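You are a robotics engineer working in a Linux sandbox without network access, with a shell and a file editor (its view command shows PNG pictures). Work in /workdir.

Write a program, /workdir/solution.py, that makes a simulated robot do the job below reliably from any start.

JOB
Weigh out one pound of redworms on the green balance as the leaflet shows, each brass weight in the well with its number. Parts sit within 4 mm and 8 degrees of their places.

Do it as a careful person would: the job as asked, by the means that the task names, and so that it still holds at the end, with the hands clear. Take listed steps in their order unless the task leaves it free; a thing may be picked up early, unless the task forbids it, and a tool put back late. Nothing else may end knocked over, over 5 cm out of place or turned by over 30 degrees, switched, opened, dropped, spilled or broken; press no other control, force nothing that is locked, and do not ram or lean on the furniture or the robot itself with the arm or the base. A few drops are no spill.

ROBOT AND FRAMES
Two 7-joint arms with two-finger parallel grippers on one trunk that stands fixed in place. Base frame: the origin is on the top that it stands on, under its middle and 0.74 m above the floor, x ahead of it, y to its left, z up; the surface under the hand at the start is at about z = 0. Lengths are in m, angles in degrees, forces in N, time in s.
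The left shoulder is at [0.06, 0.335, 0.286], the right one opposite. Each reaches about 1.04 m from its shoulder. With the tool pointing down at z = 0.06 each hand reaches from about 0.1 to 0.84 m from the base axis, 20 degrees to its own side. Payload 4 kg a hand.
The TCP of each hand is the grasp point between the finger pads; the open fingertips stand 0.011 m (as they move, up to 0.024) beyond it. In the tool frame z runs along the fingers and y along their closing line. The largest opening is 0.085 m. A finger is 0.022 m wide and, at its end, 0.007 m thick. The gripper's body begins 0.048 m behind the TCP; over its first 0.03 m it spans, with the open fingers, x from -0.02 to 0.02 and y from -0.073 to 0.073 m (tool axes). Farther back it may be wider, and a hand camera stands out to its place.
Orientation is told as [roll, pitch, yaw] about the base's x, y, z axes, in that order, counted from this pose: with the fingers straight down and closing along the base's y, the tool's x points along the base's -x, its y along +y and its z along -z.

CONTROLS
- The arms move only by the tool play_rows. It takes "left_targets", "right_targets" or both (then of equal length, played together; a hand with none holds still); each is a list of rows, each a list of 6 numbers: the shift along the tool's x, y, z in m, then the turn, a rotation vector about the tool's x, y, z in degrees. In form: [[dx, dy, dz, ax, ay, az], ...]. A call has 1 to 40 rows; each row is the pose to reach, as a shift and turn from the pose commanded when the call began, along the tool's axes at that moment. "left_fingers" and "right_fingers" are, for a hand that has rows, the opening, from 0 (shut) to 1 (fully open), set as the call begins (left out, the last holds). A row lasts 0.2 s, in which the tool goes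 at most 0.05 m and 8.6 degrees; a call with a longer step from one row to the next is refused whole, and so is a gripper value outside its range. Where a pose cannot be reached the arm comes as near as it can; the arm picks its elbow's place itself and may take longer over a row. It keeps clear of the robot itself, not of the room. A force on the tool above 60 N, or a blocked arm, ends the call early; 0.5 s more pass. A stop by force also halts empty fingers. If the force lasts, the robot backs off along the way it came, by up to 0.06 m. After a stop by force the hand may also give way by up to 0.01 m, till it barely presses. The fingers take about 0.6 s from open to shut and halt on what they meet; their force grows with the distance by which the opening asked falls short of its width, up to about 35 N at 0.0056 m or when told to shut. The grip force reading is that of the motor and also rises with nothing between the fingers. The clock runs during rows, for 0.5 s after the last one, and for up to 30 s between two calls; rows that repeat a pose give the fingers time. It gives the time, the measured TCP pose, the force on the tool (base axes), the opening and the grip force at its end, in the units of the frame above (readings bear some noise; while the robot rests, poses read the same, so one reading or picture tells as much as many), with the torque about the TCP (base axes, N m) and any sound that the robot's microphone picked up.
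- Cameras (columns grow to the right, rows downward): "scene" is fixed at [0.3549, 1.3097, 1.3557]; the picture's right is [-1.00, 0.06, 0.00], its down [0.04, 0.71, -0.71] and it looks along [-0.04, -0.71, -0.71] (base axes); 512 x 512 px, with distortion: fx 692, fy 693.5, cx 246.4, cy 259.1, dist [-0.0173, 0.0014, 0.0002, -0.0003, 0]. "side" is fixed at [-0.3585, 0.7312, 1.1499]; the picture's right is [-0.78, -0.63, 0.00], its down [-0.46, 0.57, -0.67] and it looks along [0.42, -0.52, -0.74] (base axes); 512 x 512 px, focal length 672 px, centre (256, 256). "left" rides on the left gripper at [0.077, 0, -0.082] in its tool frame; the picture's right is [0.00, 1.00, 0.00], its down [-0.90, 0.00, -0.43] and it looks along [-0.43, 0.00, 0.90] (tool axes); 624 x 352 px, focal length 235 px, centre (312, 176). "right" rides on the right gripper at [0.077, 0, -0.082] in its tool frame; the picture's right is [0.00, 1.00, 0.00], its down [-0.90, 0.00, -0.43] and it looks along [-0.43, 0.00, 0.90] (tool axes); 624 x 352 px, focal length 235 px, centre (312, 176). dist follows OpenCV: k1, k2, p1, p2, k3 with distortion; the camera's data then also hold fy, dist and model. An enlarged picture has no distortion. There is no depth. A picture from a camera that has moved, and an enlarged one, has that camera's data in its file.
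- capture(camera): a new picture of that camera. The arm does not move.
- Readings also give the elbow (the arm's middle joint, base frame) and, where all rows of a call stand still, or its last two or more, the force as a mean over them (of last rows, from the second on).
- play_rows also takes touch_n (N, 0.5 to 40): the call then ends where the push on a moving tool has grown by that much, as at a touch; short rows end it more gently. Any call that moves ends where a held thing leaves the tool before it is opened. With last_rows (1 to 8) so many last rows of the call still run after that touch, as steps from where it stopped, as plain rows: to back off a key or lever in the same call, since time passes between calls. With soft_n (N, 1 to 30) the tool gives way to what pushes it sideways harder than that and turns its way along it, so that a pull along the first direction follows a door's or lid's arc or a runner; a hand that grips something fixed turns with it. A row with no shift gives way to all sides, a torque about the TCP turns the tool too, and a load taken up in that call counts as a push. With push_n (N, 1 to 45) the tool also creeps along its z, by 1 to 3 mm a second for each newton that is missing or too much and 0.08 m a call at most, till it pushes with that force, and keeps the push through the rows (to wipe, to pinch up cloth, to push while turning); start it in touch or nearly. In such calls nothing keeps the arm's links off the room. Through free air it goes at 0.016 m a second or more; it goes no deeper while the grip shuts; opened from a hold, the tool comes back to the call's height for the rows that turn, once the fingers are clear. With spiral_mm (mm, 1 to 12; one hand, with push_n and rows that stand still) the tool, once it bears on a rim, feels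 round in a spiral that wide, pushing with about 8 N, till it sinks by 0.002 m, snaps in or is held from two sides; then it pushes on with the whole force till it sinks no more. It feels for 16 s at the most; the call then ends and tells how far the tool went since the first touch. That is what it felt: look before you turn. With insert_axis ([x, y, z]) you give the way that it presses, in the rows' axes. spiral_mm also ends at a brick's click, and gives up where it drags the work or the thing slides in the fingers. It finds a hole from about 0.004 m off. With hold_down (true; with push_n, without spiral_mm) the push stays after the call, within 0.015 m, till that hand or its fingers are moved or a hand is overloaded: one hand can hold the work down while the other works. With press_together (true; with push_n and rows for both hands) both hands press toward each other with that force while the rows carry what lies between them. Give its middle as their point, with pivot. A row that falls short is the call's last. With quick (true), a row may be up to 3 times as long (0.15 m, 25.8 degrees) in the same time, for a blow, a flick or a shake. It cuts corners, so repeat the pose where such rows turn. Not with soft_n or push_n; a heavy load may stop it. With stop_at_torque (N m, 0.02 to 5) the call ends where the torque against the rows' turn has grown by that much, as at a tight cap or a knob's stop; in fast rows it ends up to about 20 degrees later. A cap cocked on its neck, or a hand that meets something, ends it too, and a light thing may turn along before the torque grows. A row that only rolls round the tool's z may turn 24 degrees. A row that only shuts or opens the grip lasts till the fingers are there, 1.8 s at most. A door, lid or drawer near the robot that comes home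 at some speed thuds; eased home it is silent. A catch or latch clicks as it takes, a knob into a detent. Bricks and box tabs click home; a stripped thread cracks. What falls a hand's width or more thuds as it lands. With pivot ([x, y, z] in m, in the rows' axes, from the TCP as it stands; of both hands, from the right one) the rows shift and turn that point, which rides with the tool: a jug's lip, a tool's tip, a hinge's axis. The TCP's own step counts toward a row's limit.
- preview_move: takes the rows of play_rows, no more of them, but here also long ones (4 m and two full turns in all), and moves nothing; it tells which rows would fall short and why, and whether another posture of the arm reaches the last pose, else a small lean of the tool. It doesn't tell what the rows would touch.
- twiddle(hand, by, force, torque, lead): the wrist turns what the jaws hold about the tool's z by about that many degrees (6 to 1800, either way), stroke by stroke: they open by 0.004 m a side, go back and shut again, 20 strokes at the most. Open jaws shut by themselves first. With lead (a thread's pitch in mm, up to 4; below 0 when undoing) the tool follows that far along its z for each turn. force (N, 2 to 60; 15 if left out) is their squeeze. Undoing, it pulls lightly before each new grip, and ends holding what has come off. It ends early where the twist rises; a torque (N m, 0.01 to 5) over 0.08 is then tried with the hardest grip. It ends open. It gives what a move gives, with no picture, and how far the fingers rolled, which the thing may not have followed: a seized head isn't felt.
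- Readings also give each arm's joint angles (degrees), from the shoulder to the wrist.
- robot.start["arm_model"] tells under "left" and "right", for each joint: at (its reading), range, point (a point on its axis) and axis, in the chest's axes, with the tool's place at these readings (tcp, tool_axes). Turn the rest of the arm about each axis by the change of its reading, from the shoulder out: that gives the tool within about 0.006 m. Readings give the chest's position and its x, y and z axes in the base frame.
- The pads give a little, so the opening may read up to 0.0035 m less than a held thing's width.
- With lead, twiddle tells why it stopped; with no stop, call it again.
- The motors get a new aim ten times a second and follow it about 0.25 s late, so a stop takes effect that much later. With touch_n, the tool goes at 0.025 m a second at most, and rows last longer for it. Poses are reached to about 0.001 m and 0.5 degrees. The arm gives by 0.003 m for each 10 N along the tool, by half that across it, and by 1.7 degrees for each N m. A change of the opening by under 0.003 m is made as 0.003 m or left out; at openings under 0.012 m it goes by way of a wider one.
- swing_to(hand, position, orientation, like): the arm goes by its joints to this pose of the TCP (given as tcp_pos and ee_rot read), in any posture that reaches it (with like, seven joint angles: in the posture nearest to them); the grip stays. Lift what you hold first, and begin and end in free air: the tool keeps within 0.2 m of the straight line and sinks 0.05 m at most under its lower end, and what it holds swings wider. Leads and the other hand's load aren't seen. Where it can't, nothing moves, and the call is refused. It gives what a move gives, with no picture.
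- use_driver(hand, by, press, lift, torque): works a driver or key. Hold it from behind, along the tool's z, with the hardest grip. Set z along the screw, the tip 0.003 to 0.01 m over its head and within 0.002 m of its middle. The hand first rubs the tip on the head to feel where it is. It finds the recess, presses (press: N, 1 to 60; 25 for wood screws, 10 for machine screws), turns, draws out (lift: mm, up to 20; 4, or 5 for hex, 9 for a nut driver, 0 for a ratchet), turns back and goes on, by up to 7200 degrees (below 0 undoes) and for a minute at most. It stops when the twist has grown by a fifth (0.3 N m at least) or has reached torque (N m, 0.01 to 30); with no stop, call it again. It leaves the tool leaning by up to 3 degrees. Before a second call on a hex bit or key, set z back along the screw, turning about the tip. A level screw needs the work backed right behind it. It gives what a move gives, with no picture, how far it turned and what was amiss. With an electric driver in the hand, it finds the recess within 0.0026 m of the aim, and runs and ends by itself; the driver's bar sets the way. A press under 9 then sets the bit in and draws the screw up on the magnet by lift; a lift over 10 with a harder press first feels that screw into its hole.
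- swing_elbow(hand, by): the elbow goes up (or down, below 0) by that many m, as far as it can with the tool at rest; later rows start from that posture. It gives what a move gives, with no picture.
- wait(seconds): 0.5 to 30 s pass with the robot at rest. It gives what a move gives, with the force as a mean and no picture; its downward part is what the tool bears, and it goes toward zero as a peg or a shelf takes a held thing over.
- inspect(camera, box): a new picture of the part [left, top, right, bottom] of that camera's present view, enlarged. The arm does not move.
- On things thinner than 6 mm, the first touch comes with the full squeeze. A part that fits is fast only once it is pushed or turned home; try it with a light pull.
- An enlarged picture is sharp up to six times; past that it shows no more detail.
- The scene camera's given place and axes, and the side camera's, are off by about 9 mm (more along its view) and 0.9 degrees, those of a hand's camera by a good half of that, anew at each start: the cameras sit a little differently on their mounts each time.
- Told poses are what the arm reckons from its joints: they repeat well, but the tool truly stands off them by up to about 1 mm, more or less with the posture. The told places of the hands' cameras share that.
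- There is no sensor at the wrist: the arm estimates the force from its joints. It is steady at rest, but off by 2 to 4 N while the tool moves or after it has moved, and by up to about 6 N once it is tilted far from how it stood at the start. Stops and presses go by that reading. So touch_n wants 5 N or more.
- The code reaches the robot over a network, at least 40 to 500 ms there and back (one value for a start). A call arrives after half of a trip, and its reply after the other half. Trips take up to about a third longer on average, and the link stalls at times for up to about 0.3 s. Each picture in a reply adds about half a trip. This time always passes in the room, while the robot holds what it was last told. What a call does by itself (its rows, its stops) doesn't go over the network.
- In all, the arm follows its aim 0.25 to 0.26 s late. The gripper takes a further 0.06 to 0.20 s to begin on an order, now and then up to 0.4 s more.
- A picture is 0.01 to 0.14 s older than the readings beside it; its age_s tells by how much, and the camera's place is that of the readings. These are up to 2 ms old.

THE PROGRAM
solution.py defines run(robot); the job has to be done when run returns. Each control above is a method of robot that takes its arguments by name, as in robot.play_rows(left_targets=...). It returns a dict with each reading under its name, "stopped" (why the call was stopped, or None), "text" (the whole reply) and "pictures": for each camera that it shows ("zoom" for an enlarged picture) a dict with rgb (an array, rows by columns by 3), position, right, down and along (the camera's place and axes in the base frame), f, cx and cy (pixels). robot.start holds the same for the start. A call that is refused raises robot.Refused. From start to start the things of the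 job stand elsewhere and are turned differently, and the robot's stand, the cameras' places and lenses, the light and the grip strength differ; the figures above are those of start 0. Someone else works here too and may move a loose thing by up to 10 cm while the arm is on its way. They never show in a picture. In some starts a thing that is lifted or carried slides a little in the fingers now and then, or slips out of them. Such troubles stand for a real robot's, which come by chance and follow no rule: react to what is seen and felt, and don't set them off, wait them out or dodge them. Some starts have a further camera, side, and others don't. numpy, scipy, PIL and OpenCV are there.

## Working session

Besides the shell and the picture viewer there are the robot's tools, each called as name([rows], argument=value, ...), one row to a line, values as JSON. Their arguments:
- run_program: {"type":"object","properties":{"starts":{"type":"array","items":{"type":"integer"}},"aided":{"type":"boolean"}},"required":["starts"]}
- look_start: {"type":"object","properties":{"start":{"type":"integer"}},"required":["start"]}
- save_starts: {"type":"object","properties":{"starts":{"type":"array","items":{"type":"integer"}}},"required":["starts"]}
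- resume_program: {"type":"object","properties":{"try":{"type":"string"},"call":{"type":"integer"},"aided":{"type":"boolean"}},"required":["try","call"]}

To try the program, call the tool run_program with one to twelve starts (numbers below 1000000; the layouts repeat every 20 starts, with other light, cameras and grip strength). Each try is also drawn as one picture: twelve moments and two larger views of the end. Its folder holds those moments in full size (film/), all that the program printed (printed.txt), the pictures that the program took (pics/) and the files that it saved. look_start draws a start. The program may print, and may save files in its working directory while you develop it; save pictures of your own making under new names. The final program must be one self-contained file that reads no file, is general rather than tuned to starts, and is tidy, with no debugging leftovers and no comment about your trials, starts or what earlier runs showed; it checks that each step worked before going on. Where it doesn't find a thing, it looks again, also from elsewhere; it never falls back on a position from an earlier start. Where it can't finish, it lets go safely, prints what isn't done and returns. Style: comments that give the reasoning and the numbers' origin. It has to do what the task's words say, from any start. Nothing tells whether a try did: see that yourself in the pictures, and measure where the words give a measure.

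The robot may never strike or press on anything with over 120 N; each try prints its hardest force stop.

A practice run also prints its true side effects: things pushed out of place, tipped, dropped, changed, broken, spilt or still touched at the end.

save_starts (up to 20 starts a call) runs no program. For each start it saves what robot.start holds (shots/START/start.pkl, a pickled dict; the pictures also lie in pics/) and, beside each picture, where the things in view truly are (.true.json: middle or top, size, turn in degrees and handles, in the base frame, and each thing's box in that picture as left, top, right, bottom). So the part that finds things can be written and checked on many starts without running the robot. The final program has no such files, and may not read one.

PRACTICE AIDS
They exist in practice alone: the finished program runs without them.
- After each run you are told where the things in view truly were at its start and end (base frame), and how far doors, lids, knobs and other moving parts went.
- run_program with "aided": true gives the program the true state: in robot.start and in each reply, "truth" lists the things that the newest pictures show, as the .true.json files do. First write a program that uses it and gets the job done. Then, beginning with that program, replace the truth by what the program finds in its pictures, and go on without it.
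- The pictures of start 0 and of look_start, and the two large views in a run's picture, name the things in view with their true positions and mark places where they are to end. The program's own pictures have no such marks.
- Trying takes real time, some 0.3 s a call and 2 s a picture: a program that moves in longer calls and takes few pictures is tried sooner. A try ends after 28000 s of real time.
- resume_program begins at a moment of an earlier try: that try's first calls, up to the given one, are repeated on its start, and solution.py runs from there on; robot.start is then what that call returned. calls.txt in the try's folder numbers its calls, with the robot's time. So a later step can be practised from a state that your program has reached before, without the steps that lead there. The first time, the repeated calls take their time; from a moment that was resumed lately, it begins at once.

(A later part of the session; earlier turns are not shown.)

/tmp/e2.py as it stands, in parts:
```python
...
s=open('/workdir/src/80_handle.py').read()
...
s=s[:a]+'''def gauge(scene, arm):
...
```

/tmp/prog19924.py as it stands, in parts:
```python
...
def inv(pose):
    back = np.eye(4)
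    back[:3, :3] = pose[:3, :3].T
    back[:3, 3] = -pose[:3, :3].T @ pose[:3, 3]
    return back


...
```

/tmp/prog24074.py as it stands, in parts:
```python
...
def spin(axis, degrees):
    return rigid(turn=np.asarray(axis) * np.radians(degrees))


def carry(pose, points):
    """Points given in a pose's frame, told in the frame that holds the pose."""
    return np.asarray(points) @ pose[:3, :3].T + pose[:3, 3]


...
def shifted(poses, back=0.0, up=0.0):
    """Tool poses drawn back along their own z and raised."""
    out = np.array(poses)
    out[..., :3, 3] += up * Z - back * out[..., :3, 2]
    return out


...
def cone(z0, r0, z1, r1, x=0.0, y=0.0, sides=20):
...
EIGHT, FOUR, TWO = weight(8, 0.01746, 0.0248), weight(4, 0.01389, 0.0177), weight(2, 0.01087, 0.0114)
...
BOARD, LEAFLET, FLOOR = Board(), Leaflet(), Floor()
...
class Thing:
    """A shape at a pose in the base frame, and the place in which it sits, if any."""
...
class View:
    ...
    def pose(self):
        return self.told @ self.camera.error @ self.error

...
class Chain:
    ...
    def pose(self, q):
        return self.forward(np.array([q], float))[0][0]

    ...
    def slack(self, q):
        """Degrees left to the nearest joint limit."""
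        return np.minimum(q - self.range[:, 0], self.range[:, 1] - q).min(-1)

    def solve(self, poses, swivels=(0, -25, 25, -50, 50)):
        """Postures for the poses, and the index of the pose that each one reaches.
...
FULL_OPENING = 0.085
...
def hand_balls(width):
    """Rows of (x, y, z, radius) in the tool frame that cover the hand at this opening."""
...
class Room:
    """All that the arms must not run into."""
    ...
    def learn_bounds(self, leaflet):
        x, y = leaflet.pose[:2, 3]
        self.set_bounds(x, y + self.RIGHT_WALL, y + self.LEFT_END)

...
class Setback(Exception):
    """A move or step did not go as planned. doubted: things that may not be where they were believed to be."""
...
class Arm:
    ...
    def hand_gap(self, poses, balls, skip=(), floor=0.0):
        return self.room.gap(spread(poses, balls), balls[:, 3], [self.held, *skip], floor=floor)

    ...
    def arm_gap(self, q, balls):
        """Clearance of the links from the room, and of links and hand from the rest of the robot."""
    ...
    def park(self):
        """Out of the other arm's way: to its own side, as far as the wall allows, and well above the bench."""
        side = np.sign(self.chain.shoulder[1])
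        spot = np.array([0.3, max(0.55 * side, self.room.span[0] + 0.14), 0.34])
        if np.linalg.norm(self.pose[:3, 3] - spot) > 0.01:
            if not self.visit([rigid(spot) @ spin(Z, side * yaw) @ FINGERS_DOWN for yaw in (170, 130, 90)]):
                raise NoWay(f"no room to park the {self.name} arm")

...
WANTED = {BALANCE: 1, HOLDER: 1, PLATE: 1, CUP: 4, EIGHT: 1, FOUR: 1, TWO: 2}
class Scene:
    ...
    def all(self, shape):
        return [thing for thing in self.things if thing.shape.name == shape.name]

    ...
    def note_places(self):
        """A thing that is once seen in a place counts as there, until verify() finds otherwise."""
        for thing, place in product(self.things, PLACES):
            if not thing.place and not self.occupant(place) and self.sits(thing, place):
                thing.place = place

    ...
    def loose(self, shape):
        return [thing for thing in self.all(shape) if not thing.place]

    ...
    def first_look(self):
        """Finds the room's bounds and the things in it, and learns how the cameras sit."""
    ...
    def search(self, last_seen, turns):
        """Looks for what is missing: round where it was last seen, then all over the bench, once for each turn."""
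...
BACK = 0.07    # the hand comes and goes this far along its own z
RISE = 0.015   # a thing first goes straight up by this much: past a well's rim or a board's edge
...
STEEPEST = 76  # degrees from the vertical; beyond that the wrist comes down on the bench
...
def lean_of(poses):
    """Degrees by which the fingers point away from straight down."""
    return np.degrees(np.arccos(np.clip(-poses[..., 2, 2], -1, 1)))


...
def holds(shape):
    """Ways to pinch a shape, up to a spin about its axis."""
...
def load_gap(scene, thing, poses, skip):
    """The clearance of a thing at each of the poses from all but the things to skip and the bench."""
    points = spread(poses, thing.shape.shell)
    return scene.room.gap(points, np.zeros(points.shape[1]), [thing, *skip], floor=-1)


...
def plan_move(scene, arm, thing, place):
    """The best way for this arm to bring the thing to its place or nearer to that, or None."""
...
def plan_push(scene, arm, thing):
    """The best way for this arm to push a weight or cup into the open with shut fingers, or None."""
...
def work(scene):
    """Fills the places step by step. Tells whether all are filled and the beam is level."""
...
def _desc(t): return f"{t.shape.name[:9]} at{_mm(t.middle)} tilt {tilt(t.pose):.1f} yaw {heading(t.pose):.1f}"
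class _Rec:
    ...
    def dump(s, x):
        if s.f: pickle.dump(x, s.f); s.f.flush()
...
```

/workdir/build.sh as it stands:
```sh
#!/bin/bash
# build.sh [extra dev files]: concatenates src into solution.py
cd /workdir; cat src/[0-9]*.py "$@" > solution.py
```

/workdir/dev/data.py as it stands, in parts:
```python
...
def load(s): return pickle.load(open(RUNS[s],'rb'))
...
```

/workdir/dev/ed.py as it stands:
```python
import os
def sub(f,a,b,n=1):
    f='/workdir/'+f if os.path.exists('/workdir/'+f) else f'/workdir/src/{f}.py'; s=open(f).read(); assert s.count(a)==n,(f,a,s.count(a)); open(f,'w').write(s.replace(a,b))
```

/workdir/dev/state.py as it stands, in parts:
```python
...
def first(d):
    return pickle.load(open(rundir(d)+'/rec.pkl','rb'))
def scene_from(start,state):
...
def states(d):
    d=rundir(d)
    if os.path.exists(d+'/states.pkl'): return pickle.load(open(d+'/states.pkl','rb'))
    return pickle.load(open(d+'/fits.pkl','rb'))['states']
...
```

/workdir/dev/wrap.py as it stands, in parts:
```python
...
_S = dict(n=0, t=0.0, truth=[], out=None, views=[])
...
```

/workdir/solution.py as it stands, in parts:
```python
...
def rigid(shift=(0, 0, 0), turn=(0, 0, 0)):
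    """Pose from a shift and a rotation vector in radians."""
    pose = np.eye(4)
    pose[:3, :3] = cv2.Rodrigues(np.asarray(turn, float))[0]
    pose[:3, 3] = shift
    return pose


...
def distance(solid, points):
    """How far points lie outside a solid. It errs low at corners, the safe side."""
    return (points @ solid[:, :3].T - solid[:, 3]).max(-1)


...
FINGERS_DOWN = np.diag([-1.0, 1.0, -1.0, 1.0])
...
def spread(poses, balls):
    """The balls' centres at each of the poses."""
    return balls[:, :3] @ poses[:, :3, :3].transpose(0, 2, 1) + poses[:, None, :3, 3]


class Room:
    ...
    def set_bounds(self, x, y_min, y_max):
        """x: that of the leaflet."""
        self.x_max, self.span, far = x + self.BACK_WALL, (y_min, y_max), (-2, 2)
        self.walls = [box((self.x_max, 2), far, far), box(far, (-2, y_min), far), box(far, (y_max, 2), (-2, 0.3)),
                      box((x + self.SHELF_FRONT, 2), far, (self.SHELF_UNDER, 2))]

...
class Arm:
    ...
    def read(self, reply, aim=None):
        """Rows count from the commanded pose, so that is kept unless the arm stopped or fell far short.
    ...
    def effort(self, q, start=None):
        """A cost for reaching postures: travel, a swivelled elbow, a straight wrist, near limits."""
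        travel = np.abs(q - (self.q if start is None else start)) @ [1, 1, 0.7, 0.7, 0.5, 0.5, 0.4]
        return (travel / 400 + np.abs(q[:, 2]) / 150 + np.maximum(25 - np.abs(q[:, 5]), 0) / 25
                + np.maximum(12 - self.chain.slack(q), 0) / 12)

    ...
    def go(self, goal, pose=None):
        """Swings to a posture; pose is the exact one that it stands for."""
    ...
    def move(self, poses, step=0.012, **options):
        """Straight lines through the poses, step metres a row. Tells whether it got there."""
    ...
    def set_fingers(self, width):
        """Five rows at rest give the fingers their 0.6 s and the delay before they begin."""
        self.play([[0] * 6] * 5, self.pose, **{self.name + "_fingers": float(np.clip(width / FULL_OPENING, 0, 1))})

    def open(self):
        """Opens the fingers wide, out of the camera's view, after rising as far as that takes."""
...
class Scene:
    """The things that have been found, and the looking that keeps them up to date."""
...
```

```bash
cd /workdir; cat > /tmp/c2.py <<'EOF'
import sys; sys.path.insert(0,'/workdir/dev')
from state import *
import time, state; PL=state._plan
d='014_start74'; st=states(d)[5]; sc=scene_from(first(d),st)
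w=sc.loose(TWO)[0]
def lying(shape,x,y,az,tl=100.1):
    p=spin(Z,az)@spin(Y,tl); p[:3,3]=np.array([x,y,0])-carry(p,shape.middle)
    p[2,3]-=carry(p,shape.shell)[:,2].min(); return p
L,R=sc.arms
print('shoulder',L.chain.shoulder)
for arm in (L,R):
    w.pose=lying(TWO,0.12,0.328,-3); arm.other.park(); thing=w
    thing.pose = thing.pose @ spin(Z, np.degrees(np.arctan2(thing.pose[2, 1], thing.pose[2, 0])))
    spins=np.array([spin(Z, turn) for turn in range(0, 360, 15)])
    touching=min(0.001, load_gap(sc, thing, thing.pose[None], sc.all(BOARD))[0]) - 0.001
    print(arm.name,'touching',touching)
    for hold in holds(TWO):
        g=thing.pose@spins@hold.pose; g=g[lean_of(g)<STEEPEST]
        if not len(g): continue
        lifted=np.min([load_gap(sc, thing, shifted(g, back, RISE) @ inv(g) @ thing.pose, sc.all(BOARD)) for back in (0, 0.02, 0.04, BACK)], 0)
        gap=np.min([arm.hand_gap(shifted(g,back,up),hand_balls(round(wd,3)),[thing]) for wd,back,up in [(hold.width,0,0),*((hold.width+.007,b,0) for b in (0,.01,.022,.04)),(FULL_OPENING,BACK,0),(hold.width,0,RISE)]],0)
        i=gap.argmax()
        if gap[i]<-0.004: continue
        q,idx=arm.chain.solve(g[i:i+1])
        print(' hold lean %.0f w %.0f cost %.2f | tool lean %.0f lifted %.4f gap %.4f'%(lean_of(hold.pose),hold.width*1e3,hold.cost,lean_of(g[i]),lifted[i],gap[i]),'postures',len(q),len(q) and (arm.chain.slack(q).round(),arm.arm_gap(q,hand_balls(.04)).round(3)))
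EOF
OMP_NUM_THREADS=1 timeout 560 python3 /tmp/c2.py
```

```text
shoulder [0.06  0.33  0.286]
left touching -0.01322025351274059
 hold lean 60 w 16 cost 0.58 | tool lean 40 lifted -0.0122 gap -0.0038 postures 4 (array([8., 7., 9., 6.]), array([0.03, 0.03, 0.03, 0.03]))
 hold lean 60 w 16 cost 1.50 | tool lean 40 lifted -0.0122 gap -0.0017 postures 4 (array([8., 7., 9., 6.]), array([0.03, 0.03, 0.03, 0.03]))
 hold lean 60 w 16 cost 1.36 | tool lean 40 lifted -0.0122 gap -0.0020 postures 4 (array([8., 7., 9., 6.]), array([0.03, 0.03, 0.03, 0.03]))
 hold lean 60 w 16 cost 1.98 | tool lean 40 lifted -0.0122 gap 0.0001 postures 4 (array([8., 7., 9., 6.]), array([0.03, 0.03, 0.03, 0.03]))
 hold lean 60 w 16 cost 1.22 | tool lean 40 lifted -0.0122 gap -0.0022 postures 4 (array([9., 7., 9., 7.]), array([0.03, 0.03, 0.03, 0.03]))
 hold lean 60 w 16 cost 2.05 | tool lean 43 lifted -0.0122 gap -0.0011 postures 5 (array([ 8.,  2.,  8., 10.,  7.]), array([0.03, 0.03, 0.03, 0.03, 0.03]))
 hold lean 45 w 16 cost 1.23 | tool lean 55 lifted -0.0122 gap -0.0010 postures 4 (array([20., 19., 21., 18.]), array([0.03, 0.03, 0.03, 0.03]))
 hold lean 45 w 16 cost 1.25 | tool lean 55 lifted -0.0122 gap 0.0003 postures 4 (array([20., 18., 20., 18.]), array([0.03, 0.03, 0.03, 0.03]))
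 hold lean 45 w 16 cost 1.39 | tool lean 55 lifted -0.0122 gap -0.0010 postures 4 (array([19., 18., 20., 17.]), array([0.03, 0.03, 0.03, 0.03]))
 hold lean 45 w 16 cost 1.07 | tool lean 55 lifted -0.0122 gap 0.0004 postures 4 (array([20., 18., 20., 18.]), array([0.03, 0.03, 0.03, 0.03]))
 hold lean 45 w 16 cost 1.13 | tool lean 55 lifted -0.0122 gap -0.0029 postures 4 (array([21., 19., 21., 19.]), array([0.03, 0.03, 0.03, 0.03]))
 hold lean 45 w 16 cost 1.34 | tool lean 55 lifted -0.0122 gap 0.0002 postures 4 (array([20., 19., 21., 18.]), array([0.03, 0.03, 0.03, 0.03]))
 hold lean 45 w 16 cost 0.99 | tool lean 55 lifted -0.0122 gap -0.0032 postures 4 (array([21., 20., 21., 19.]), array([0.03, 0.03, 0.03, 0.03]))
 hold lean 60 w 16 cost 0.58 | tool lean 40 lifted -0.0122 gap -0.0038 postures 5 (array([8., 8., 7., 9., 6.]), array([0.03, 0.03, 0.03, 0.03, 0.03]))
 hold lean 60 w 16 cost 1.50 | tool lean 40 lifted -0.0122 gap -0.0017 postures 5 (array([7., 8., 7., 9., 6.]), array([0.03, 0.03, 0.03, 0.03, 0.03]))
 hold lean 60 w 16 cost 1.36 | tool lean 40 lifted -0.0122 gap -0.0020 postures 5 (array([8., 8., 7., 9., 6.]), array([0.03, 0.03, 0.03, 0.03, 0.03]))
 hold lean 60 w 16 cost 1.98 | tool lean 40 lifted -0.0122 gap 0.0001 postures 5 (array([7., 8., 7., 9., 6.]), array([0.03, 0.03, 0.03, 0.03, 0.03]))
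 hold lean 60 w 16 cost 1.22 | tool lean 40 lifted -0.0122 gap -0.0022 postures 5 (array([8., 9., 7., 9., 7.]), array([0.03, 0.03, 0.03, 0.03, 0.03]))
 hold lean 60 w 16 cost 2.05 | tool lean 43 lifted -0.0122 gap -0.0011 postures 5 (array([ 8.,  9.,  8., 10.,  7.]), array([0.03, 0.03, 0.03, 0.03, 0.03]))
 hold lean 75 w 16 cost 0.83 | tool lean 25 lifted -0.0122 gap -0.0004 postures 0 0
 hold lean 75 w 16 cost 1.38 | tool lean 25 lifted -0.0122 gap 0.0010 postures 0 0
 hold lean 75 w 16 cost 1.24 | tool lean 25 lifted -0.0122 gap 0.0008 postures 0 0
right touching -0.01322025351274059
 hold lean 60 w 16 cost 0.58 | tool lean 40 lifted -0.0122 gap -0.0038 postures 5 (array([30., 24., 30., 17., 29.]), array([-0.026, -0.026, -0.026, -0.026, -0.026]))
 hold lean 60 w 16 cost 1.50 | tool lean 40 lifted -0.0122 gap -0.0017 postures 5 (array([30., 24., 30., 17., 30.]), array([-0.028, -0.028, -0.028, -0.028, -0.028]))
 hold lean 60 w 16 cost 1.36 | tool lean 40 lifted -0.0122 gap -0.0020 postures 5 (array([30., 24., 30., 17., 29.]), array([-0.027, -0.027, -0.027, -0.027, -0.027]))
 hold lean 60 w 16 cost 1.98 | tool lean 40 lifted -0.0122 gap 0.0001 postures 5 (array([30., 24., 30., 16., 30.]), array([-0.029, -0.029, -0.029, -0.029, -0.029]))
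 hold lean 60 w 16 cost 1.22 | tool lean 40 lifted -0.0122 gap -0.0022 postures 5 (array([30., 24., 30., 16., 29.]), array([-0.026, -0.026, -0.026, -0.026, -0.026]))
 hold lean 60 w 16 cost 2.05 | tool lean 43 lifted -0.0122 gap -0.0011 postures 0 0
 hold lean 45 w 16 cost 1.23 | tool lean 55 lifted -0.0122 gap -0.0010 postures 5 (array([ 9., 10.,  8., 10.,  8.]), array([-0.019, -0.019, -0.019, -0.019, -0.019]))
 hold lean 45 w 16 cost 1.25 | tool lean 55 lifted -0.0122 gap 0.0003 postures 5 (array([10., 11.,  9., 10.,  9.]), array([-0.021, -0.021, -0.021, -0.021, -0.021]))
 hold lean 45 w 16 cost 1.39 | tool lean 55 lifted -0.0122 gap -0.0010 postures 5 (array([11., 12., 11.,  9., 10.]), array([-0.023, -0.023, -0.023, -0.023, -0.023]))
 hold lean 45 w 16 cost 1.07 | tool lean 55 lifted -0.0122 gap 0.0004 postures 5 (array([10., 11., 10.,  9.,  9.]), array([-0.021, -0.021, -0.021, -0.021, -0.021]))
 hold lean 45 w 16 cost 1.13 | tool lean 55 lifted -0.0122 gap -0.0029 postures 5 (array([6., 7., 6., 8., 5.]), array([-0.016, -0.016, -0.016, -0.016, -0.016]))
 hold lean 45 w 16 cost 1.34 | tool lean 55 lifted -0.0122 gap 0.0002 postures 5 (array([8., 9., 7., 9., 7.]), array([-0.018, -0.018, -0.018, -0.018, -0.018]))
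 hold lean 45 w 16 cost 0.99 | tool lean 55 lifted -0.0122 gap -0.0032 postures 5 (array([5., 5., 4., 6., 4.]), array([-0.014, -0.014, -0.014, -0.014, -0.014]))
 hold lean 60 w 16 cost 0.58 | tool lean 40 lifted -0.0122 gap -0.0038 postures 5 (array([30., 24., 30., 17., 29.]), array([-0.026, -0.026, -0.026, -0.026, -0.026]))
 hold lean 60 w 16 cost 1.50 | tool lean 40 lifted -0.0122 gap -0.0017 postures 5 (array([30., 24., 30., 17., 30.]), array([-0.028, -0.028, -0.028, -0.028, -0.028]))
 hold lean 60 w 16 cost 1.36 | tool lean 40 lifted -0.0122 gap -0.0020 postures 5 (array([30., 24., 30., 17., 29.]), array([-0.027, -0.027, -0.027, -0.027, -0.027]))
 hold lean 60 w 16 cost 1.98 | tool lean 40 lifted -0.0122 gap 0.0001 postures 5 (array([30., 24., 30., 16., 30.]), array([-0.029, -0.029, -0.029, -0.029, -0.029]))
 hold lean 60 w 16 cost 1.22 | tool lean 40 lifted -0.0122 gap -0.0022 postures 5 (array([30., 24., 30., 16., 29.]), array([-0.026, -0.026, -0.026, -0.026, -0.026]))
 hold lean 60 w 16 cost 2.05 | tool lean 43 lifted -0.0122 gap -0.0011 postures 0 0
 hold lean 75 w 16 cost 0.83 | tool lean 25 lifted -0.0122 gap -0.0004 postures 5 (array([41., 36., 41., 27., 40.]), array([-0.039, -0.039, -0.039, -0.039, -0.039]))
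 hold lean 75 w 16 cost 1.38 | tool lean 25 lifted -0.0122 gap 0.0010 postures 5 (array([42., 36., 41., 27., 40.]), array([-0.042, -0.042, -0.042, -0.042, -0.042]))
 hold lean 75 w 16 cost 1.24 | tool lean 25 lifted -0.0122 gap 0.0008 postures 5 (array([41., 36., 41., 27., 40.]), array([-0.041, -0.041, -0.041, -0.041, -0.041]))
```

```bash
cd /workdir; grep -n "SELF_MARGIN\|COLUMN" src/*.py | cut -c1-170; ls shots | head -30 | tr '\n' ' '
```

```text
src/45_room.py:71:    COLUMN, SELF_MARGIN = 0.046, 0.010  # an arm's foot, and how far the robot keeps off itself
src/45_room.py:78:        self.columns = [cone(0, self.COLUMN, s[2], self.COLUMN, s[0], s[1]) for s in shoulders]
src/45_room.py:106:        solids += [(solid, self.SELF_MARGIN) for solid in self.columns if columns]
src/50_arm.py:88:        return np.minimum(gap, np.minimum(apart.min((1, 2)), folded.min((1, 2))) - Room.SELF_MARGIN)
0 1 10 11 12 13 14 15 16 17 18 19 2 3 4 5 6 7 8 9 
```

save_starts(starts=[114])

```text
shots/114: start.pkl, pics/000_scene.true.json, pics/000_right.true.json, pics/000_left.true.json, pics/000_side.true.json
```

```bash
cd /workdir; cat > dev/census.py <<'EOF'
# census.py MARGIN...: parts that touch the left arm's foot: is there a plan?
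import sys; sys.path.insert(0,'/workdir/dev')
from state import *
import time, state
d='014_start74'; st=states(d)[5]; sc=scene_from(first(d),st)
w=sc.loose(TWO)[0]; L,R=sc.arms
for a in sc.arms: a.other.park()
def at_column(shape,bearing,az,tl):
    p=spin(Z,bearing+az)@spin(Y,tl); way=spin(Z,bearing)[:3,0]; c=L.chain.shoulder*[1,1,0]
    p[:3,3]=c+0.045*way-carry(p,shape.middle)*[1,1,0]; p[2,3]-=carry(p,shape.shell)[:,2].min()
    while np.linalg.norm((carry(p,shape.shell)-c)[:,:2],axis=1).min()<0.0455: p[:3,3]+=0.0003*way
    return p
margins=[float(x) for x in sys.argv[1:]]
for shape,tl,bearings in ((TWO,100,(0,-60)),(FOUR,90,(0,)),(EIGHT,90,(0,))):
  w.shape=shape
  for bearing in bearings:
    for az in (None,0,45,90,135,180):
        out=[]
        for m in margins:
            Room.SELF_MARGIN=m; w.pose=at_column(shape,bearing,az or 0,0 if az is None else tl); r=None
            p=plan_move(sc,L,w,None) or plan_move(sc,R,w,None)
            r=p and f'take {p.arm.name} {p.cost:.1f}'
            if not r:
                p=plan_push(sc,L,w) or plan_push(sc,R,w); r=p and f'push {p.arm.name}'
            out.append(str(r))
            if r: break
        print(shape.name,bearing,az,out,flush=True)
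EOF
OMP_NUM_THREADS=1 timeout 575 python3 dev/census.py 0.010 0.007 0.004
```

```text
2 oz weight 0 None ['None', 'None', 'take left 7.3']
2 oz weight 0 0 ['take left 5.6']
2 oz weight 0 45 ['None', 'None', 'None']
2 oz weight 0 90 ['None', 'None', 'None']
2 oz weight 0 135 ['None', 'push left']
2 oz weight 0 180 ['take left 12.4']
2 oz weight -60 None ['None', 'None', 'None']
2 oz weight -60 0 ['take left 7.2']
2 oz weight -60 45 ['None', 'None', 'None']
2 oz weight -60 90 ['None', 'None', 'None']
2 oz weight -60 135 ['None', 'push left']
2 oz weight -60 180 ['take left 12.4']
4 oz weight 0 None ['None', 'None', 'take left 6.7']
4 oz weight 0 0 ['take left 4.5']
4 oz weight 0 45 ['take left 5.0']
4 oz weight 0 90 ['None', 'take left 11.5']
4 oz weight 0 135 ['push left']
4 oz weight 0 180 ['take left 12.0']
8 oz weight 0 None ['None', 'take left 6.5']
8 oz weight 0 0 ['take left 4.3']
8 oz weight 0 45 ['take left 5.0']
8 oz weight 0 90 ['take left 10.6']
8 oz weight 0 135 ['push left']
8 oz weight 0 180 ['take left 11.2']
```

```bash
cd /workdir; cp solution.py /tmp/solution_v15.py; cat > /tmp/mk.py <<'EOF'
import pickle,zlib,base64,numpy as np
start=pickle.load(open('/workdir/shots/114/start.pkl','rb')); start.pop('truth',None)
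start['pictures']={k:{**v,'rgb':v['rgb'].shape} for k,v in start['pictures'].items()}
blob=base64.b64encode(zlib.compress(pickle.dumps(start))).decode()
open('/workdir/dev/start114.py','w').write(f'''
import zlib, base64, pickle
_START = pickle.loads(zlib.decompress(base64.b64decode("{blob}")))
for _p in _START['pictures'].values(): _p['rgb'] = np.zeros(_p['rgb'], np.uint8)
''')
EOF
python3 /tmp/mk.py; cat > dev/probe.py <<'EOF'

def run(robot):
    robot.start = _START
    sc = Scene(robot); sc.room.set_bounds(0.63, -0.61, 0.75); reply = robot.wait(seconds=0.5)
    for a in sc.arms: a.read(reply)
    arm = sc.arms[0]; sc.room.travel = 0.05
    for bearing, lean, yaw, width in ((0, 55, 0, 0.03), (0, 45, 0, 0.016), (40, 50, 0, 0.03), (-40, 50, 0, 0.03), (0, 50, 90, 0.0), (0, 50, 35, 0.03)):
        best = None
        for flip in (0, 180):
            way = spin(Z, bearing)[:3, 0]
            goal = rigid(arm.chain.shoulder * [1, 1, 0] + 0.075 * way + 0.06 * Z) @ spin(Z, bearing) @ spin(Y, lean) @ FINGERS_DOWN @ spin(Z, yaw + flip)
            far = shifted(goal, 0.03)
            q, _ = arm.chain.solve(far[None])
            if len(q):
                g = arm.gap(q); i = np.argmax(g - 0.001 * arm.effort(q))
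                if best is None or g[i] > best[0]: best = (g[i], q[i], far)
        if best is None: print('no posture', bearing, lean, yaw); continue
        try:
            arm.go(best[1], best[2]); arm.set_fingers(width)
        except Setback as e:
            print(e); continue
        poses = [shifted(arm.pose, -0.02 - 0.001 * k) for k in range(36)]
        gaps = [1e3 * (distance(sc.room.columns[0], spread(p[None], hand_balls(round(arm.width, 3)))[0]) - hand_balls(round(arm.width, 3))[:, 3]).min() for p in poses]
        rows = [[0, 0, 0.02 + 0.001 * k, 0, 0, 0] for k in range(36)]
        print(bearing, lean, yaw, width, 'gaps by row', {k + 1: round(g, 1) for k, g in enumerate(gaps) if 2 < g < 14})
        print('   ', robot.preview_move(left_targets=rows)['text'][:700])
        arm.move([shifted(arm.pose, 0.05)])
EOF
./build.sh dev/start114.py dev/probe.py
```

```text
(no output)
```

resume_program(try="016_start114", call=229)

```text
start 114: the program ran to its end; ended at 802 s after 33 calls; force stops 0; side effects: none; picture: runs/018_start114/film.png
truly, at the start (base frame, m): green counter balance middle [0.344, 0.01, 0.069], turned -167.0 degrees; black weight plate middle [0.362, 0.494, 0.04], turned -170.0 degrees; white cup holder middle [0.465, -0.313, 0.041], turned -32.0 degrees; eight ounce weight middle [0.175, 0.396, 0.031], turned 48.0 degrees; four ounce weight middle [0.262, 0.373, 0.027], turned 88.0 degrees; two ounce weight middle [0.131, 0.328, 0.01], turned -43.0 degrees; two ounce weight middle [0.465, 0.301, 0.024], turned -89.0 degrees; redworm portion middle [0.41, -0.146, 0.041], turned 123.0 degrees; redworm portion middle [0.115, -0.098, 0.032], turned -85.0 degrees; redworm portion middle [0.193, -0.228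, 0.041], turned -95.0 degrees; redworm portion middle [0.228, -0.371, 0.041], turned 129.0 degrees; left pan carrier middle [0.427, 0.03, 0.072], turned to 0.0 degrees (shut -5.0, open 5.0); leaflet middle [0.63, 0.07, 0.133], turned -90.0 degrees; balance beam middle [0.344, 0.01, 0.046], turned to -0.0 degrees (shut -2.0, open 2.0); portions board middle [0.34, -0.245, 0.012], turned -90.0 degrees; right pan carrier middle [0.261, -0.01, 0.072], turned to 0.0 degrees (shut -5.0, open 5.0)
truly, at the end (base frame, m): green counter balance middle [0.344, 0.01, 0.069], turned -167.0 degrees; black weight plate middle [0.427, 0.03, 0.104], turned -166.0 degrees; white cup holder middle [0.261, -0.01, 0.11], turned 13.0 degrees; eight ounce weight middle [0.465, 0.005, 0.11], turned 77.0 degrees; four ounce weight middle [0.403, -0.008, 0.107], turned 31.0 degrees; two ounce weight middle [0.12, 0.328, 0.01], turned -40.0 degrees; two ounce weight middle [0.388, 0.053, 0.104], turned -120.0 degrees; redworm portion middle [0.41, -0.146, 0.041], turned 123.0 degrees; redworm portion middle [0.115, -0.098, 0.032], turned -85.0 degrees; redworm portion middle [0.193, -0.228, 0.041], turned -95.0 degrees; redworm portion middle [0.228, -0.371, 0.041], turned 129.0 degrees; weights board middle [0.34, 0.385, 0.012], turned -90.0 degrees; right pan carrier middle [0.261, -0.01, 0.075], turned to 2.2 degrees (shut -5.0, open 5.0); balance beam middle [0.344, 0.01, 0.046], turned to -2.2 degrees (shut -2.0, open 2.0); left pan carrier middle [0.427, 0.03, 0.069], turned to 2.2 degrees (shut -5.0, open 5.0); portions board middle [0.34, -0.245, 0.012], turned -90.0 degrees
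truly, parts that move: left pan carrier turns from -5 (shut) to 5 (open) degrees: 0 at the start, -2.1 to 2.2 on the way, 2.2 at the end; balance beam turns from -2 (shut) to 2 (open) degrees: -0 at the start, -2.2 to 2.1 on the way, -2.2 at the end; right pan carrier turns from -5 (shut) to 5 (open) degrees: 0 at the start, -2.1 to 2.2 on the way, 2.2 at the end
8, 19, 20, 21, 22, 23, 24, 25, 26, 27, 28, 29, 30, 31, 32, 33, 34, 35, 36 (row 2: the arm would meet the robot's body; short by 0.003 m and 0.0 degrees; no clear posture reaches the last pose from here)
40 50 0 0.03 gaps by row {1: np.float64(12.6), 2: np.float64(11.9), 3: np.float64(11.2), 4: np.float64(10.5), 5: np.float64(9.8), 6: np.float64(9.0), 7: np.float64(8.3), 8: np.float64(7.6), 9: np.float64(6.9), 10: np.float64(6.2), 11: np.float64(5.5), 12: np.float64(4.8), 13: np.float64(4.1), 14: np.float64(3.4), 15: np.float64(2.7)}
    left hand would fall short: row 5, 6, 7, 8, 9, 10, 11, 12, 13, 14, 15, 16, 17, 18, 19, 20, 21, 22, 23, 24, 25, 26, 27, 28, 29, 30, 31, 32, 33, 34, 35, 36 (row 5: the arm would meet the robot's body; short by 0.004 m and 0.0 degrees; no clear posture reaches the last pose from here)
-40 50 0 0.03 gaps by row {1: np.float64(12.6), 2: np.float64(11.9), 3: np.float64(11.2), 4: np.float64(10.5), 5: np.float64(9.8), 6: np.float64(9.0), 7: np.float64(8.3), 8: np.float64(7.6), 9: np.float64(6.9), 10: np.float64(6.2), 11: np.float64(5.5), 12: np.float64(4.8), 13: np.float64(4.1), 14: np.float64(3.4), 15: np.float64(2.7)}
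    left hand would fall short: row 8, 9, 10, 11, 12, 13, 14, 15, 16, 17, 18, 19, 20, 21, 22, 23, 24, 25, 26, 27, 28, 29, 30, 31, 32, 33, 34, 35, 36 (row 8: the arm would meet the robot's body; short by 0.004 m and 0.0 degrees; no clear posture reaches the last pose from here)
0 50 90 0.0 gaps by row {1: np.float64(13.3), 2: np.float64(12.5), 3: np.float64(11.8), 4: np.float64(11.0), 5: np.float64(10.2), 6: np.float64(9.5), 7: np.float64(8.7), 8: np.float64(7.9), 9: np.float64(7.2), 10: np.float64(6.4), 11: np.float64(5.6), 12: np.float64(4.9), 13: np.float64(4.1), 14: np.float64(3.3), 15: np.float64(2.6)}
    left hand would fall short: row 8, 9, 10, 11, 12, 13, 14, 15, 16, 17, 18, 19, 20, 21, 22, 23, 24, 25, 26, 27, 28, 29, 30, 31, 32, 33, 34, 35, 36 (row 8: the arm would meet the robot's body; short by 0.004 m and 0.0 degrees; no clear posture reaches the last pose from here)
0 50 35 0.03 gaps by row {1: np.float64(5.7), 2: np.float64(4.9), 3: np.float64(4.2), 4: np.float64(3.5), 5: np.float64(2.8), 6: np.float64(2.0)}
    left hand would fall short: row 1, 2, 3, 4, 5, 6, 7, 8, 9, 10, 11, 12, 13, 14, 15, 16, 17, 18, 19, 20, 21, 22, 23, 24, 25, 26, 27, 28, 29, 30, 31, 32, 33, 34, 35, 36 (row 1: the arm would meet the robot's body; short by 0.009 m and 0.0 degrees; no clear posture reaches the last pose from here)
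```

```bash
cd /workdir; cp /tmp/solution_v15.py solution.py; head -c 900 runs/018_start114/printed.txt | sed 's/np.float64//g'; echo; grep -o "(row [0-9]*:[^;]*;[^;]*" runs/018_start114/printed.txt; for r in 014_start74 010_start34 008_start14; do echo == $r; grep -n -A14 "PLAN.*2 oz weig at(1[34][0-9]\.[0-9],32" runs/$r/diag.txt | cut -c1-200 | head -34; done
```

```text
0 55 0 0.03 gaps by row {1: (13.0), 2: (12.3), 3: (11.5), 4: (10.7), 5: (9.9), 6: (9.1), 7: (8.4), 8: (7.6), 9: (6.8), 10: (6.0), 11: (5.3), 12: (4.5), 13: (3.7), 14: (2.9), 15: (2.1)}
    left hand would fall short: row 5, 6, 7, 8, 9, 10, 11, 12, 13, 14, 15, 16, 17, 18, 19, 20, 21, 22, 23, 24, 25, 26, 27, 28, 29, 30, 31, 32, 33, 34, 35, 36 (row 5: the arm would meet the robot's body; short by 0.004 m and 0.0 degrees; no clear posture reaches the last pose from here)
0 45 0 0.016 gaps by row {1: (11.0), 2: (10.3), 3: (9.6), 4: (8.9), 5: (8.2), 6: (7.5), 7: (6.7), 8: (6.0), 9: (5.3), 10: (4.6), 11: (3.9), 12: (3.2), 13: np.
(row 5: the arm would meet the robot's body; short by 0.004 m and 0.0 degrees
(row 2: the arm would meet the robot's body; short by 0.003 m and 0.0 degrees
(row 5: the arm would meet the robot's body; short by 0.004 m and 0.0 degrees
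(row 8: the arm would meet the robot's body; short by 0.004 m and 0.0 degrees
(row 8: the arm would meet the robot's body; short by 0.004 m and 0.0 degrees
(row 1: the arm would meet the robot's body; short by 0.009 m and 0.0 degrees
== 014_start74
116:[219  680.6s] PLAN (4s) left 2 oz weig at(130.7,327.6,10.2) tilt 99.9 yaw 179.6 cost 11.21 hold lean 135 z -7 w 22 open 36 final False goal(432.7,261.5,21.5)
117-[222  687.4s] refit ok  0.85 2 oz weig at(131.0,327.7,10.6) tilt 100.5 yaw 179.7 moved(0.3,0.2,0.5) 0.6deg views [222] | err(0.0,-0.3,0.6) true tilt 100 yaw -43.0
118-[223  690.2s]    rows left 5 {'left_fingers': 0.42} tcp (189.3,327.1,88.2) F [1.0, 1.2, -1.1] w 0.0365 g 0.1
119-[224  693.7s]    rows left 7 {'touch_n': 7} tcp (149.3,328.8,31.7) F [0.4, 2.4, -1.3] w 0.0365 g 0.1
120-[225  695.6s]    rows left 5 {'left_fingers': 0.0} tcp (149.3,328.8,31.9) F [0.5, 2.5, -1.3] w 0.0215 g 24.7
121-[226  697.2s] STOPPED play_rows stopped in row 5 (left hand): the held thing left the tool; the commanded pose is now the measured one
122-[226  697.2s]    rows left 11 {} tcp (161.2,327.7,64.0) F [0.0, 0.5, 0.2] w 0.0 g 19.1
123-[226  697.2s] SETBACK the 2 oz weight slipped out of the fingers ['2 oz weight'] @ ['carry_out', 'take', 'move', 'play', 'read']
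124-[227  699.7s]    rows left 7 {} tcp (190.2,327.7,105.1) F [0.5, 0.3, 0.8] w 0.0 g 19.2
125-[228  702.0s]    rows left 5 {'left_fingers': 1.0} tcp (189.8,327.7,104.9) F [0.3, 1.0, 0.3] w 0.0853 g 0.1
126-[241  742.0s] identify 0.80 2 oz weig at(140.7,327.5,9.6) tilt 100.1 yaw -0.8 views [239, 241] | err(-0.3,-0.5,-0.4) true tilt 100 yaw -40.0
127:[242  754.9s] PLAN (6s) left 2 oz weig at(140.7,327.5,10.2) tilt 100.1 yaw 176.8 cost 11.01 hold lean 135 z -7 w 22 open 36 final False goal(433.5,466.9,21.6)
128-[245  762.5s] refit ok  0.85 2 oz weig at(141.2,328.0,10.7) tilt 100.5 yaw 178.1 moved(0.5,0.6,0.4) 0.5deg views [245] | err(0.2,0.0,0.7) true tilt 100 yaw -40.0
129-[246  765.3s]    rows left 5 {'left_fingers': 0.42} tcp (199.3,324.1,88.2) F [2.9, 0.5, -0.5] w 0.036 g 0.1
130-[247  768.8s]    rows left 7 {'touch_n': 7} tcp (159.3,327.9,31.6) F [0.6, 2.2, 1.7] w 0.036 g 0.0
131-[248  770.9s]    rows left 5 {'left_fingers': 0.0} tcp (159.4,327.9,31.7) F [0.6, 2.2, 1.9] w 0.0215 g 25.2
132-[249  773.9s]    rows left 11 {} tcp (198.5,324.3,104.1) F [0.5, 0.1, -2.5] w 0.0215 g 24.7
133-[250  773.9s] gauge 0.88 2 oz weig at(180.5,325.4,83.3) tilt 100.2 yaw -178.1 slid (-0.2,-0.4,-0.2) [ 0.2 -0.3 -0.5] lag (-0.1,-1.0,-0.2)  | err(0.5,-0.6,0.3) true tilt 100 yaw -37.0
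134-[254  781.0s] gauge 0.92 2 oz weig at(439.4,453.8,97.8) tilt 105.0 yaw -60.7 slid (0.9,-0.3,1.0) [0.8 4.6 1.1] lag (0.2,0.2,0.0)  | err(-0.6,-1.2,0.8) true tilt 106 yaw 91.0
135-[255  785.9s] STOPPED play_rows stopped in row 8 (left hand): the force on the tool changed by as much as was asked; the commanded pose now lies on the row's line, as far along as the tool got
136-[255  785.9s]    rows left 8 {'touch_n': 7} tcp (431.4,472.1,40.4) F [0.2, 0.6, -1.1] w 0.0215 g 24.4
137-[256  787.8s]    rows left 5 {'left_fingers': 0.338} tcp (431.5,472.0,40.5) F [-0.8, 0.3, -0.7] w 0.0287 g 0.1
138-[257  790.3s]    rows left 9 {} tcp (411.3,511.8,94.6) F [0.7, -0.7, -3.0] w 0.0287 g 0.1
139-[258  792.6s]    rows left 5 {'left_fingers': 1.0} tcp (411.1,511.9,94.4) F [0.8, -0.6, -2.9] w 0.0853 g 0.1
140-[259  792.6s] refit ok  0.87 2 oz weig at(440.2,454.2,20.1) tilt 100.2 yaw -59.0 moved(0.1,0.3,-0.1) 1.4deg views [259] | err(0.2,-0.8,1.1) true tilt 100 yaw 76.0
141-[259  792.6s] PLAN (9s) left 2 oz weig at(440.2,454.2,19.0) tilt 100.2 yaw -61.9 cost 6.24 hold lean 60 z 30 w 16 open 30 final False goal(440.0,214.0,0.0)
== 010_start34
134:[216  591.3s] PLAN (5s) left 2 oz weig at(131.7,328.7,10.2) tilt 100.1 yaw 179.5 cost 11.17 hold lean 135 z -7 w 22 open 36 final False goal(432.7,261.5,21.5)
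135-[219  598.0s] refit ok  0.87 2 oz weig at(131.8,328.5,10.3) tilt 100.3 yaw 179.9 moved(0.1,-0.2,0.1) 0.3deg views [219] | err(0.8,0.5,0.3) true tilt 100 yaw -43.0
136-[220  600.4s]    rows left 5 {'left_fingers': 0.42} tcp (190.2,328.3,88.4) F [-2.9, -0.5, 0.5] w 0.0363 g 0.0
137-[221  603.8s]    rows left 6 {'touch_n': 7} tcp (149.4,327.7,32.2) F [-0.5, -0.5, 0.5] w 0.0363 g 0.0
138-[222  605.8s]    rows left 5 {'left_fingers': 0.0} tcp (149.5,327.6,32.2) F [-0.6, -0.4, 0.6] w 0.0216 g 39.7
139-[223  608.5s]    rows left 11 {} tcp (189.0,327.8,105.2) F [-1.0, -0.6, -1.5] w 0.0216 g 39.6
140-[224  608.5s] refit ok  0.87 2 oz weig at(171.5,327.9,83.9) tilt 100.3 yaw 177.5 moved(-0.3,-0.2,0.2) 0.6deg views [224] | err(1.5,-0.1,0.9) true tilt 100 yaw -45.0
141-[224  608.5s] gauge slid (-0.4,0.2,-0.0) [-0.1 -0.4  0.5] lag (-1.1,0.2,0.4)
142-[228  615.2s] refit ok  0.91 2 oz weig at(440.6,273.8,98.4) tilt 100.1 yaw 56.9 moved(0.1,0.2,-0.0) 0.3deg views [228] | err(0.6,-1.2,1.4) true tilt 100 yaw -165.0
143-[228  615.2s] gauge slid (-0.1,-0.0,0.2) [ 0.1 -0.2  0.2] lag (-0.4,0.6,-0.4)
144-[229  619.6s] STOPPED play_rows stopped in row 8 (left hand): the force on the tool changed by as much as was asked; the commanded pose now lies on the row's line, as far along as the tool got
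145-[229  619.6s]    rows left 8 {'touch_n': 7} tcp (429.9,257.7,40.9) F [-0.7, 2.3, 1.7] w 0.0216 g 39.6
146-[230  621.5s]    rows left 5 {'left_fingers': 0.338} tcp (430.2,258.1,40.9) F [-0.4, 2.2, 0.6] w 0.0288 g 0.0
147-[231  623.9s]    rows left 9 {} tcp (410.3,223.4,98.7) F [0.0, 2.8, -1.4] w 0.0288 g 0.1
148-[232  625.9s]    rows left 5 {'left_fingers': 1.0} tcp (410.4,223.4,98.7) F [0.2, 2.9, -1.3] w 0.0847 g 0.1
== 008_start14
117:[213  629.1s] PLAN (6s) left 2 oz weig at(130.8,328.5,10.2) tilt 100.0 yaw 179.7 cost 11.11 hold lean 135 z -7 w 22 open 36 final False goal(412.8,406.6,21.5)
118-[216  636.8s] refit ok  0.89 2 oz weig at(130.9,328.0,10.3) tilt 100.3 yaw -179.9 moved(0.1,-0.5,0.1) 0.3deg views [216] | err(-0.1,-0.0,0.3) true tilt 100 yaw -43.0
119-[217  639.6s]    rows left 5 {'left_fingers': 0.42} tcp (189.1,328.0,88.6) F [0.9, -0.8, -1.5] w 0.0356 g 0.0
120-[218  643.1s]    rows left 6 {'touch_n': 7} tcp (150.3,329.1,30.4) F [-0.2, -2.2, -1.7] w 0.0356 g 0.1
121-[219  645.1s]    rows left 5 {'left_fingers': 0.0} tcp (150.4,329.1,30.4) F [-0.1, -1.9, -1.4] w 0.0216 g 30.0
122-[220  648.0s]    rows left 11 {} tcp (191.1,328.5,103.1) F [-0.4, -0.7, -2.7] w 0.0216 g 30.0
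123-[221  648.0s] refit ok  0.86 2 oz weig at(170.8,327.9,81.7) tilt 105.7 yaw -177.9 moved(-0.8,0.2,-0.8) 5.6deg views [221] | err(-0.2,-0.1,-0.3) true tilt 100 yaw -40.0
124-[221  648.0s] gauge slid (-0.2,-0.2,1.1) [-0.3  5.5 -0.9] lag (0.2,-1.2,0.1)
125-[225  655.6s] refit ok  0.87 2 oz weig at(420.5,393.4,99.9) tilt 105.6 yaw -58.2 moved(0.1,-0.2,-0.1) 0.2deg views [225] | err(-0.5,0.4,-1.1) true tilt 100 yaw 79.0
126-[225  655.6s] gauge slid (-0.1,-0.0,0.2) [0.1 0.2 0.1] lag (0.2,-0.2,-0.4)
127-[226  660.2s]    rows left 8 {'touch_n': 7} tcp (410.1,410.9,39.9) F [-0.5, -0.2, -1.4] w 0.0216 g 29.8
128-[227  662.2s]    rows left 5 {'left_fingers': 0.338} tcp (410.2,410.8,40.1) F [-0.3, -0.2, -0.8] w 0.0288 g 0.1
129-[228  664.8s]    rows left 9 {} tcp (390.3,445.9,97.9) F [-0.6, -0.5, -0.8] w 0.0288 g 0.1
130-[229  667.1s]    rows left 5 {'left_fingers': 1.0} tcp (390.5,445.7,97.7) F [-0.7, -0.5, -0.7] w 0.0851 g 0.1
131-[230  667.1s] refit ok  0.90 2 oz weig at(419.3,394.6,20.0) tilt 100.6 yaw -61.5 moved(-0.3,0.2,1.8) 5.6deg views [230] | err(-0.7,0.6,1.0) true tilt 100 yaw 78.0
```

```bash
cd /workdir; python3 - <<'EOF'
import sys; sys.path.insert(0,'/workdir/dev')
from ed import sub
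sub('45_room',"""        self.columns = [cone(0, self.COLUMN, s[2], self.COLUMN, s[0], s[1]) for s in shoulders]
""","""        self.columns = [cone(0, self.COLUMN, s[2], self.COLUMN, s[0], s[1]) for s in shoulders]
        self.column_margin = self.SELF_MARGIN
""")
sub('45_room',"(solid, self.SELF_MARGIN) for solid in self.columns","(solid, self.column_margin) for solid in self.columns")
sub('90_job',"""    raise Setback("nothing that is due can be found and taken", *due)
""","""    # It may lie against an arm's foot. The robot stops a hand short of that by itself, so it is safe to aim
    # 3 mm nearer from now on; a pinch that ends that much short still has half of a knob.
    scene.room.column_margin = Room.SELF_MARGIN - 0.003
    raise Setback("nothing that is due can be found and taken", *due)
""")
EOF
cat runs/016_start114/pics/$(ls runs/016_start114/pics | grep json | sed -n 6p); echo; ls runs/016_start114/pics | grep png | head -50 | tr '\n' ' '
cat > /tmp/cal114.py <<'EOF'
import sys; sys.path.insert(0,'/workdir/dev')
from state import *
import json,zlib,base64,state
start=pickle.load(open('/workdir/shots/114/start.pkl','rb'))
files=[f for f in sorted(glob.glob('/workdir/runs/016_start114/pics/*.png')) if not os.path.basename(f).startswith('000')]
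class P(Fake):
    def pic(s,key):
        f=files.pop(0); assert f.endswith(key+'.png'),(f,key)
        j=json.load(open(f[:-3]+'json')); j['rgb']=cv2.imread(f)[:,:,::-1].copy(); return {'pictures':{key:j}}
    def capture(s,camera): return s.pic(camera)
    def inspect(s,camera,box): return s.pic('zoom')
start['stopped']=None
sc=Scene(P(start)); sc.first_look()
for t in sc.things: print(state._desc(t))
print([a.camera.error[:3,3] for a in sc.arms])
pickle.dump([(a.camera.error,a.camera.cast) for a in sc.arms],open('/tmp/cam114.pkl','wb'))
EOF
OMP_NUM_THREADS=1 timeout 500 python3 /tmp/cal114.py 2>&1 | tail -22
```

```text
{"position": [0.3499, -0.0609, 0.4132], "right": [-1.0, 0.0008, 0.0018], "down": [0.0013, 0.9638, 0.2666], "along": [-0.0015, 0.2666, -0.9638], "f": 235.0, "cx": 312.0, "cy": 176.0, "age_s": 0.122}
000_left.png 000_right.png 000_scene.png 000_side.png 012_left.png 017_left.png 019_left.png 022_left.png 024_left.png 031_right.png 036_right.png 038_right.png 041_right.png 044_zoom.png 048_zoom.png 051_zoom.png 059_zoom.png 063_zoom.png 066_zoom.png 076_zoom.png 078_zoom.png 084_zoom.png 086_zoom.png 091_zoom.png 096_zoom.png 098_zoom.png 100_zoom.png 103_zoom.png 105_zoom.png 108_zoom.png 110_zoom.png 113_zoom.png 116_zoom.png 118_zoom.png 120_zoom.png 123_zoom.png 125_zoom.png 128_zoom.png 130_zoom.png 132_zoom.png 135_zoom.png 140_left.png 144_left.png 146_left.png 149_left.png 154_zoom.png 162_zoom.png 164_zoom.png 169_zoom.png 174_zoom.png leaflet at(624.0,70.0,132.5) tilt 0.0 yaw 0.0
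board at(339.6,385.2,9.0) tilt 0.0 yaw 0.0
board at(340.2,-245.5,9.0) tilt 0.0 yaw 0.1
green bal at(346.8,10.6,69.0) tilt 0.0 yaw -166.5
white cup at(465.1,-313.4,40.9) tilt 1.1 yaw 58.1
black wei at(361.6,494.2,40.1) tilt 0.2 yaw -169.7
cup of re at(114.9,-98.2,33.6) tilt 0.0 yaw -0.0
cup of re at(410.6,-146.0,42.6) tilt 0.0 yaw -0.0
cup of re at(194.4,-228.6,42.6) tilt 0.0 yaw 0.0
cup of re at(229.5,-371.9,42.6) tilt 0.0 yaw -0.0
8 oz weig at(175.1,396.4,30.4) tilt 0.0 yaw 0.0
2 oz weig at(130.4,328.5,10.2) tilt 100.0 yaw -0.1
4 oz weig at(261.6,373.3,26.8) tilt 0.0 yaw -0.0
2 oz weig at(464.3,301.2,23.7) tilt 0.0 yaw 0.0
[array([-0.001, -0.001, -0.   ]), array([-0.001, -0.004, -0.004])]
```

```bash
cd /workdir; cat > /tmp/mk2.py <<'EOF'
import sys; sys.path.insert(0,'/workdir/dev')
from state import *
import zlib,base64
st=states('014_start74')[5]
things=[t for t in st['things'] if not (t[0].startswith('2 oz') and t[2][2,3]<0.05)]
blob=base64.b64encode(zlib.compress(pickle.dumps((things,pickle.load(open('/tmp/cam114.pkl','rb')))))).decode()
open('/workdir/dev/from114.py','w').write(f'''
_THINGS, _CAMS = pickle.loads(zlib.decompress(base64.b64decode("{blob}")))
def _run(robot):
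    robot.start = _START
    sc = _S['scene'] = Scene(robot); shapes = {{s.name: s for s in (*WANTED, BOARD, LEAFLET)}}
    for name, lean, pose in _THINGS:
        sc.things.append(Thing(TIPPED[lean > 0] if lean else shapes[name], pose))
    sc.note_places(); sc.room.learn_bounds(sc.all(LEAFLET)[0]); sc.room.travel = .078; sc.floor = [Thing(FLOOR, sc.all(LEAFLET)[0].pose)]
    for a, (e, c) in zip(sc.arms, _CAMS): a.camera.error, a.camera.cast = e, c
    reply = robot.wait(seconds=0.5)
    for a in sc.arms: a.read(reply)
    sc.search([Thing(TWO, rigid((0.14, 0.328, 0.03)))], ())
    print('done', work(sc))
    for a in sc.arms: a.park()
''')
EOF
python3 /tmp/mk2.py; ./build.sh dev/wrap.py dev/start114.py dev/from114.py
```

```text
(no output)
```

resume_program(try="016_start114", call=229)

```text
start 114: the simulator could not run this start; take another
```

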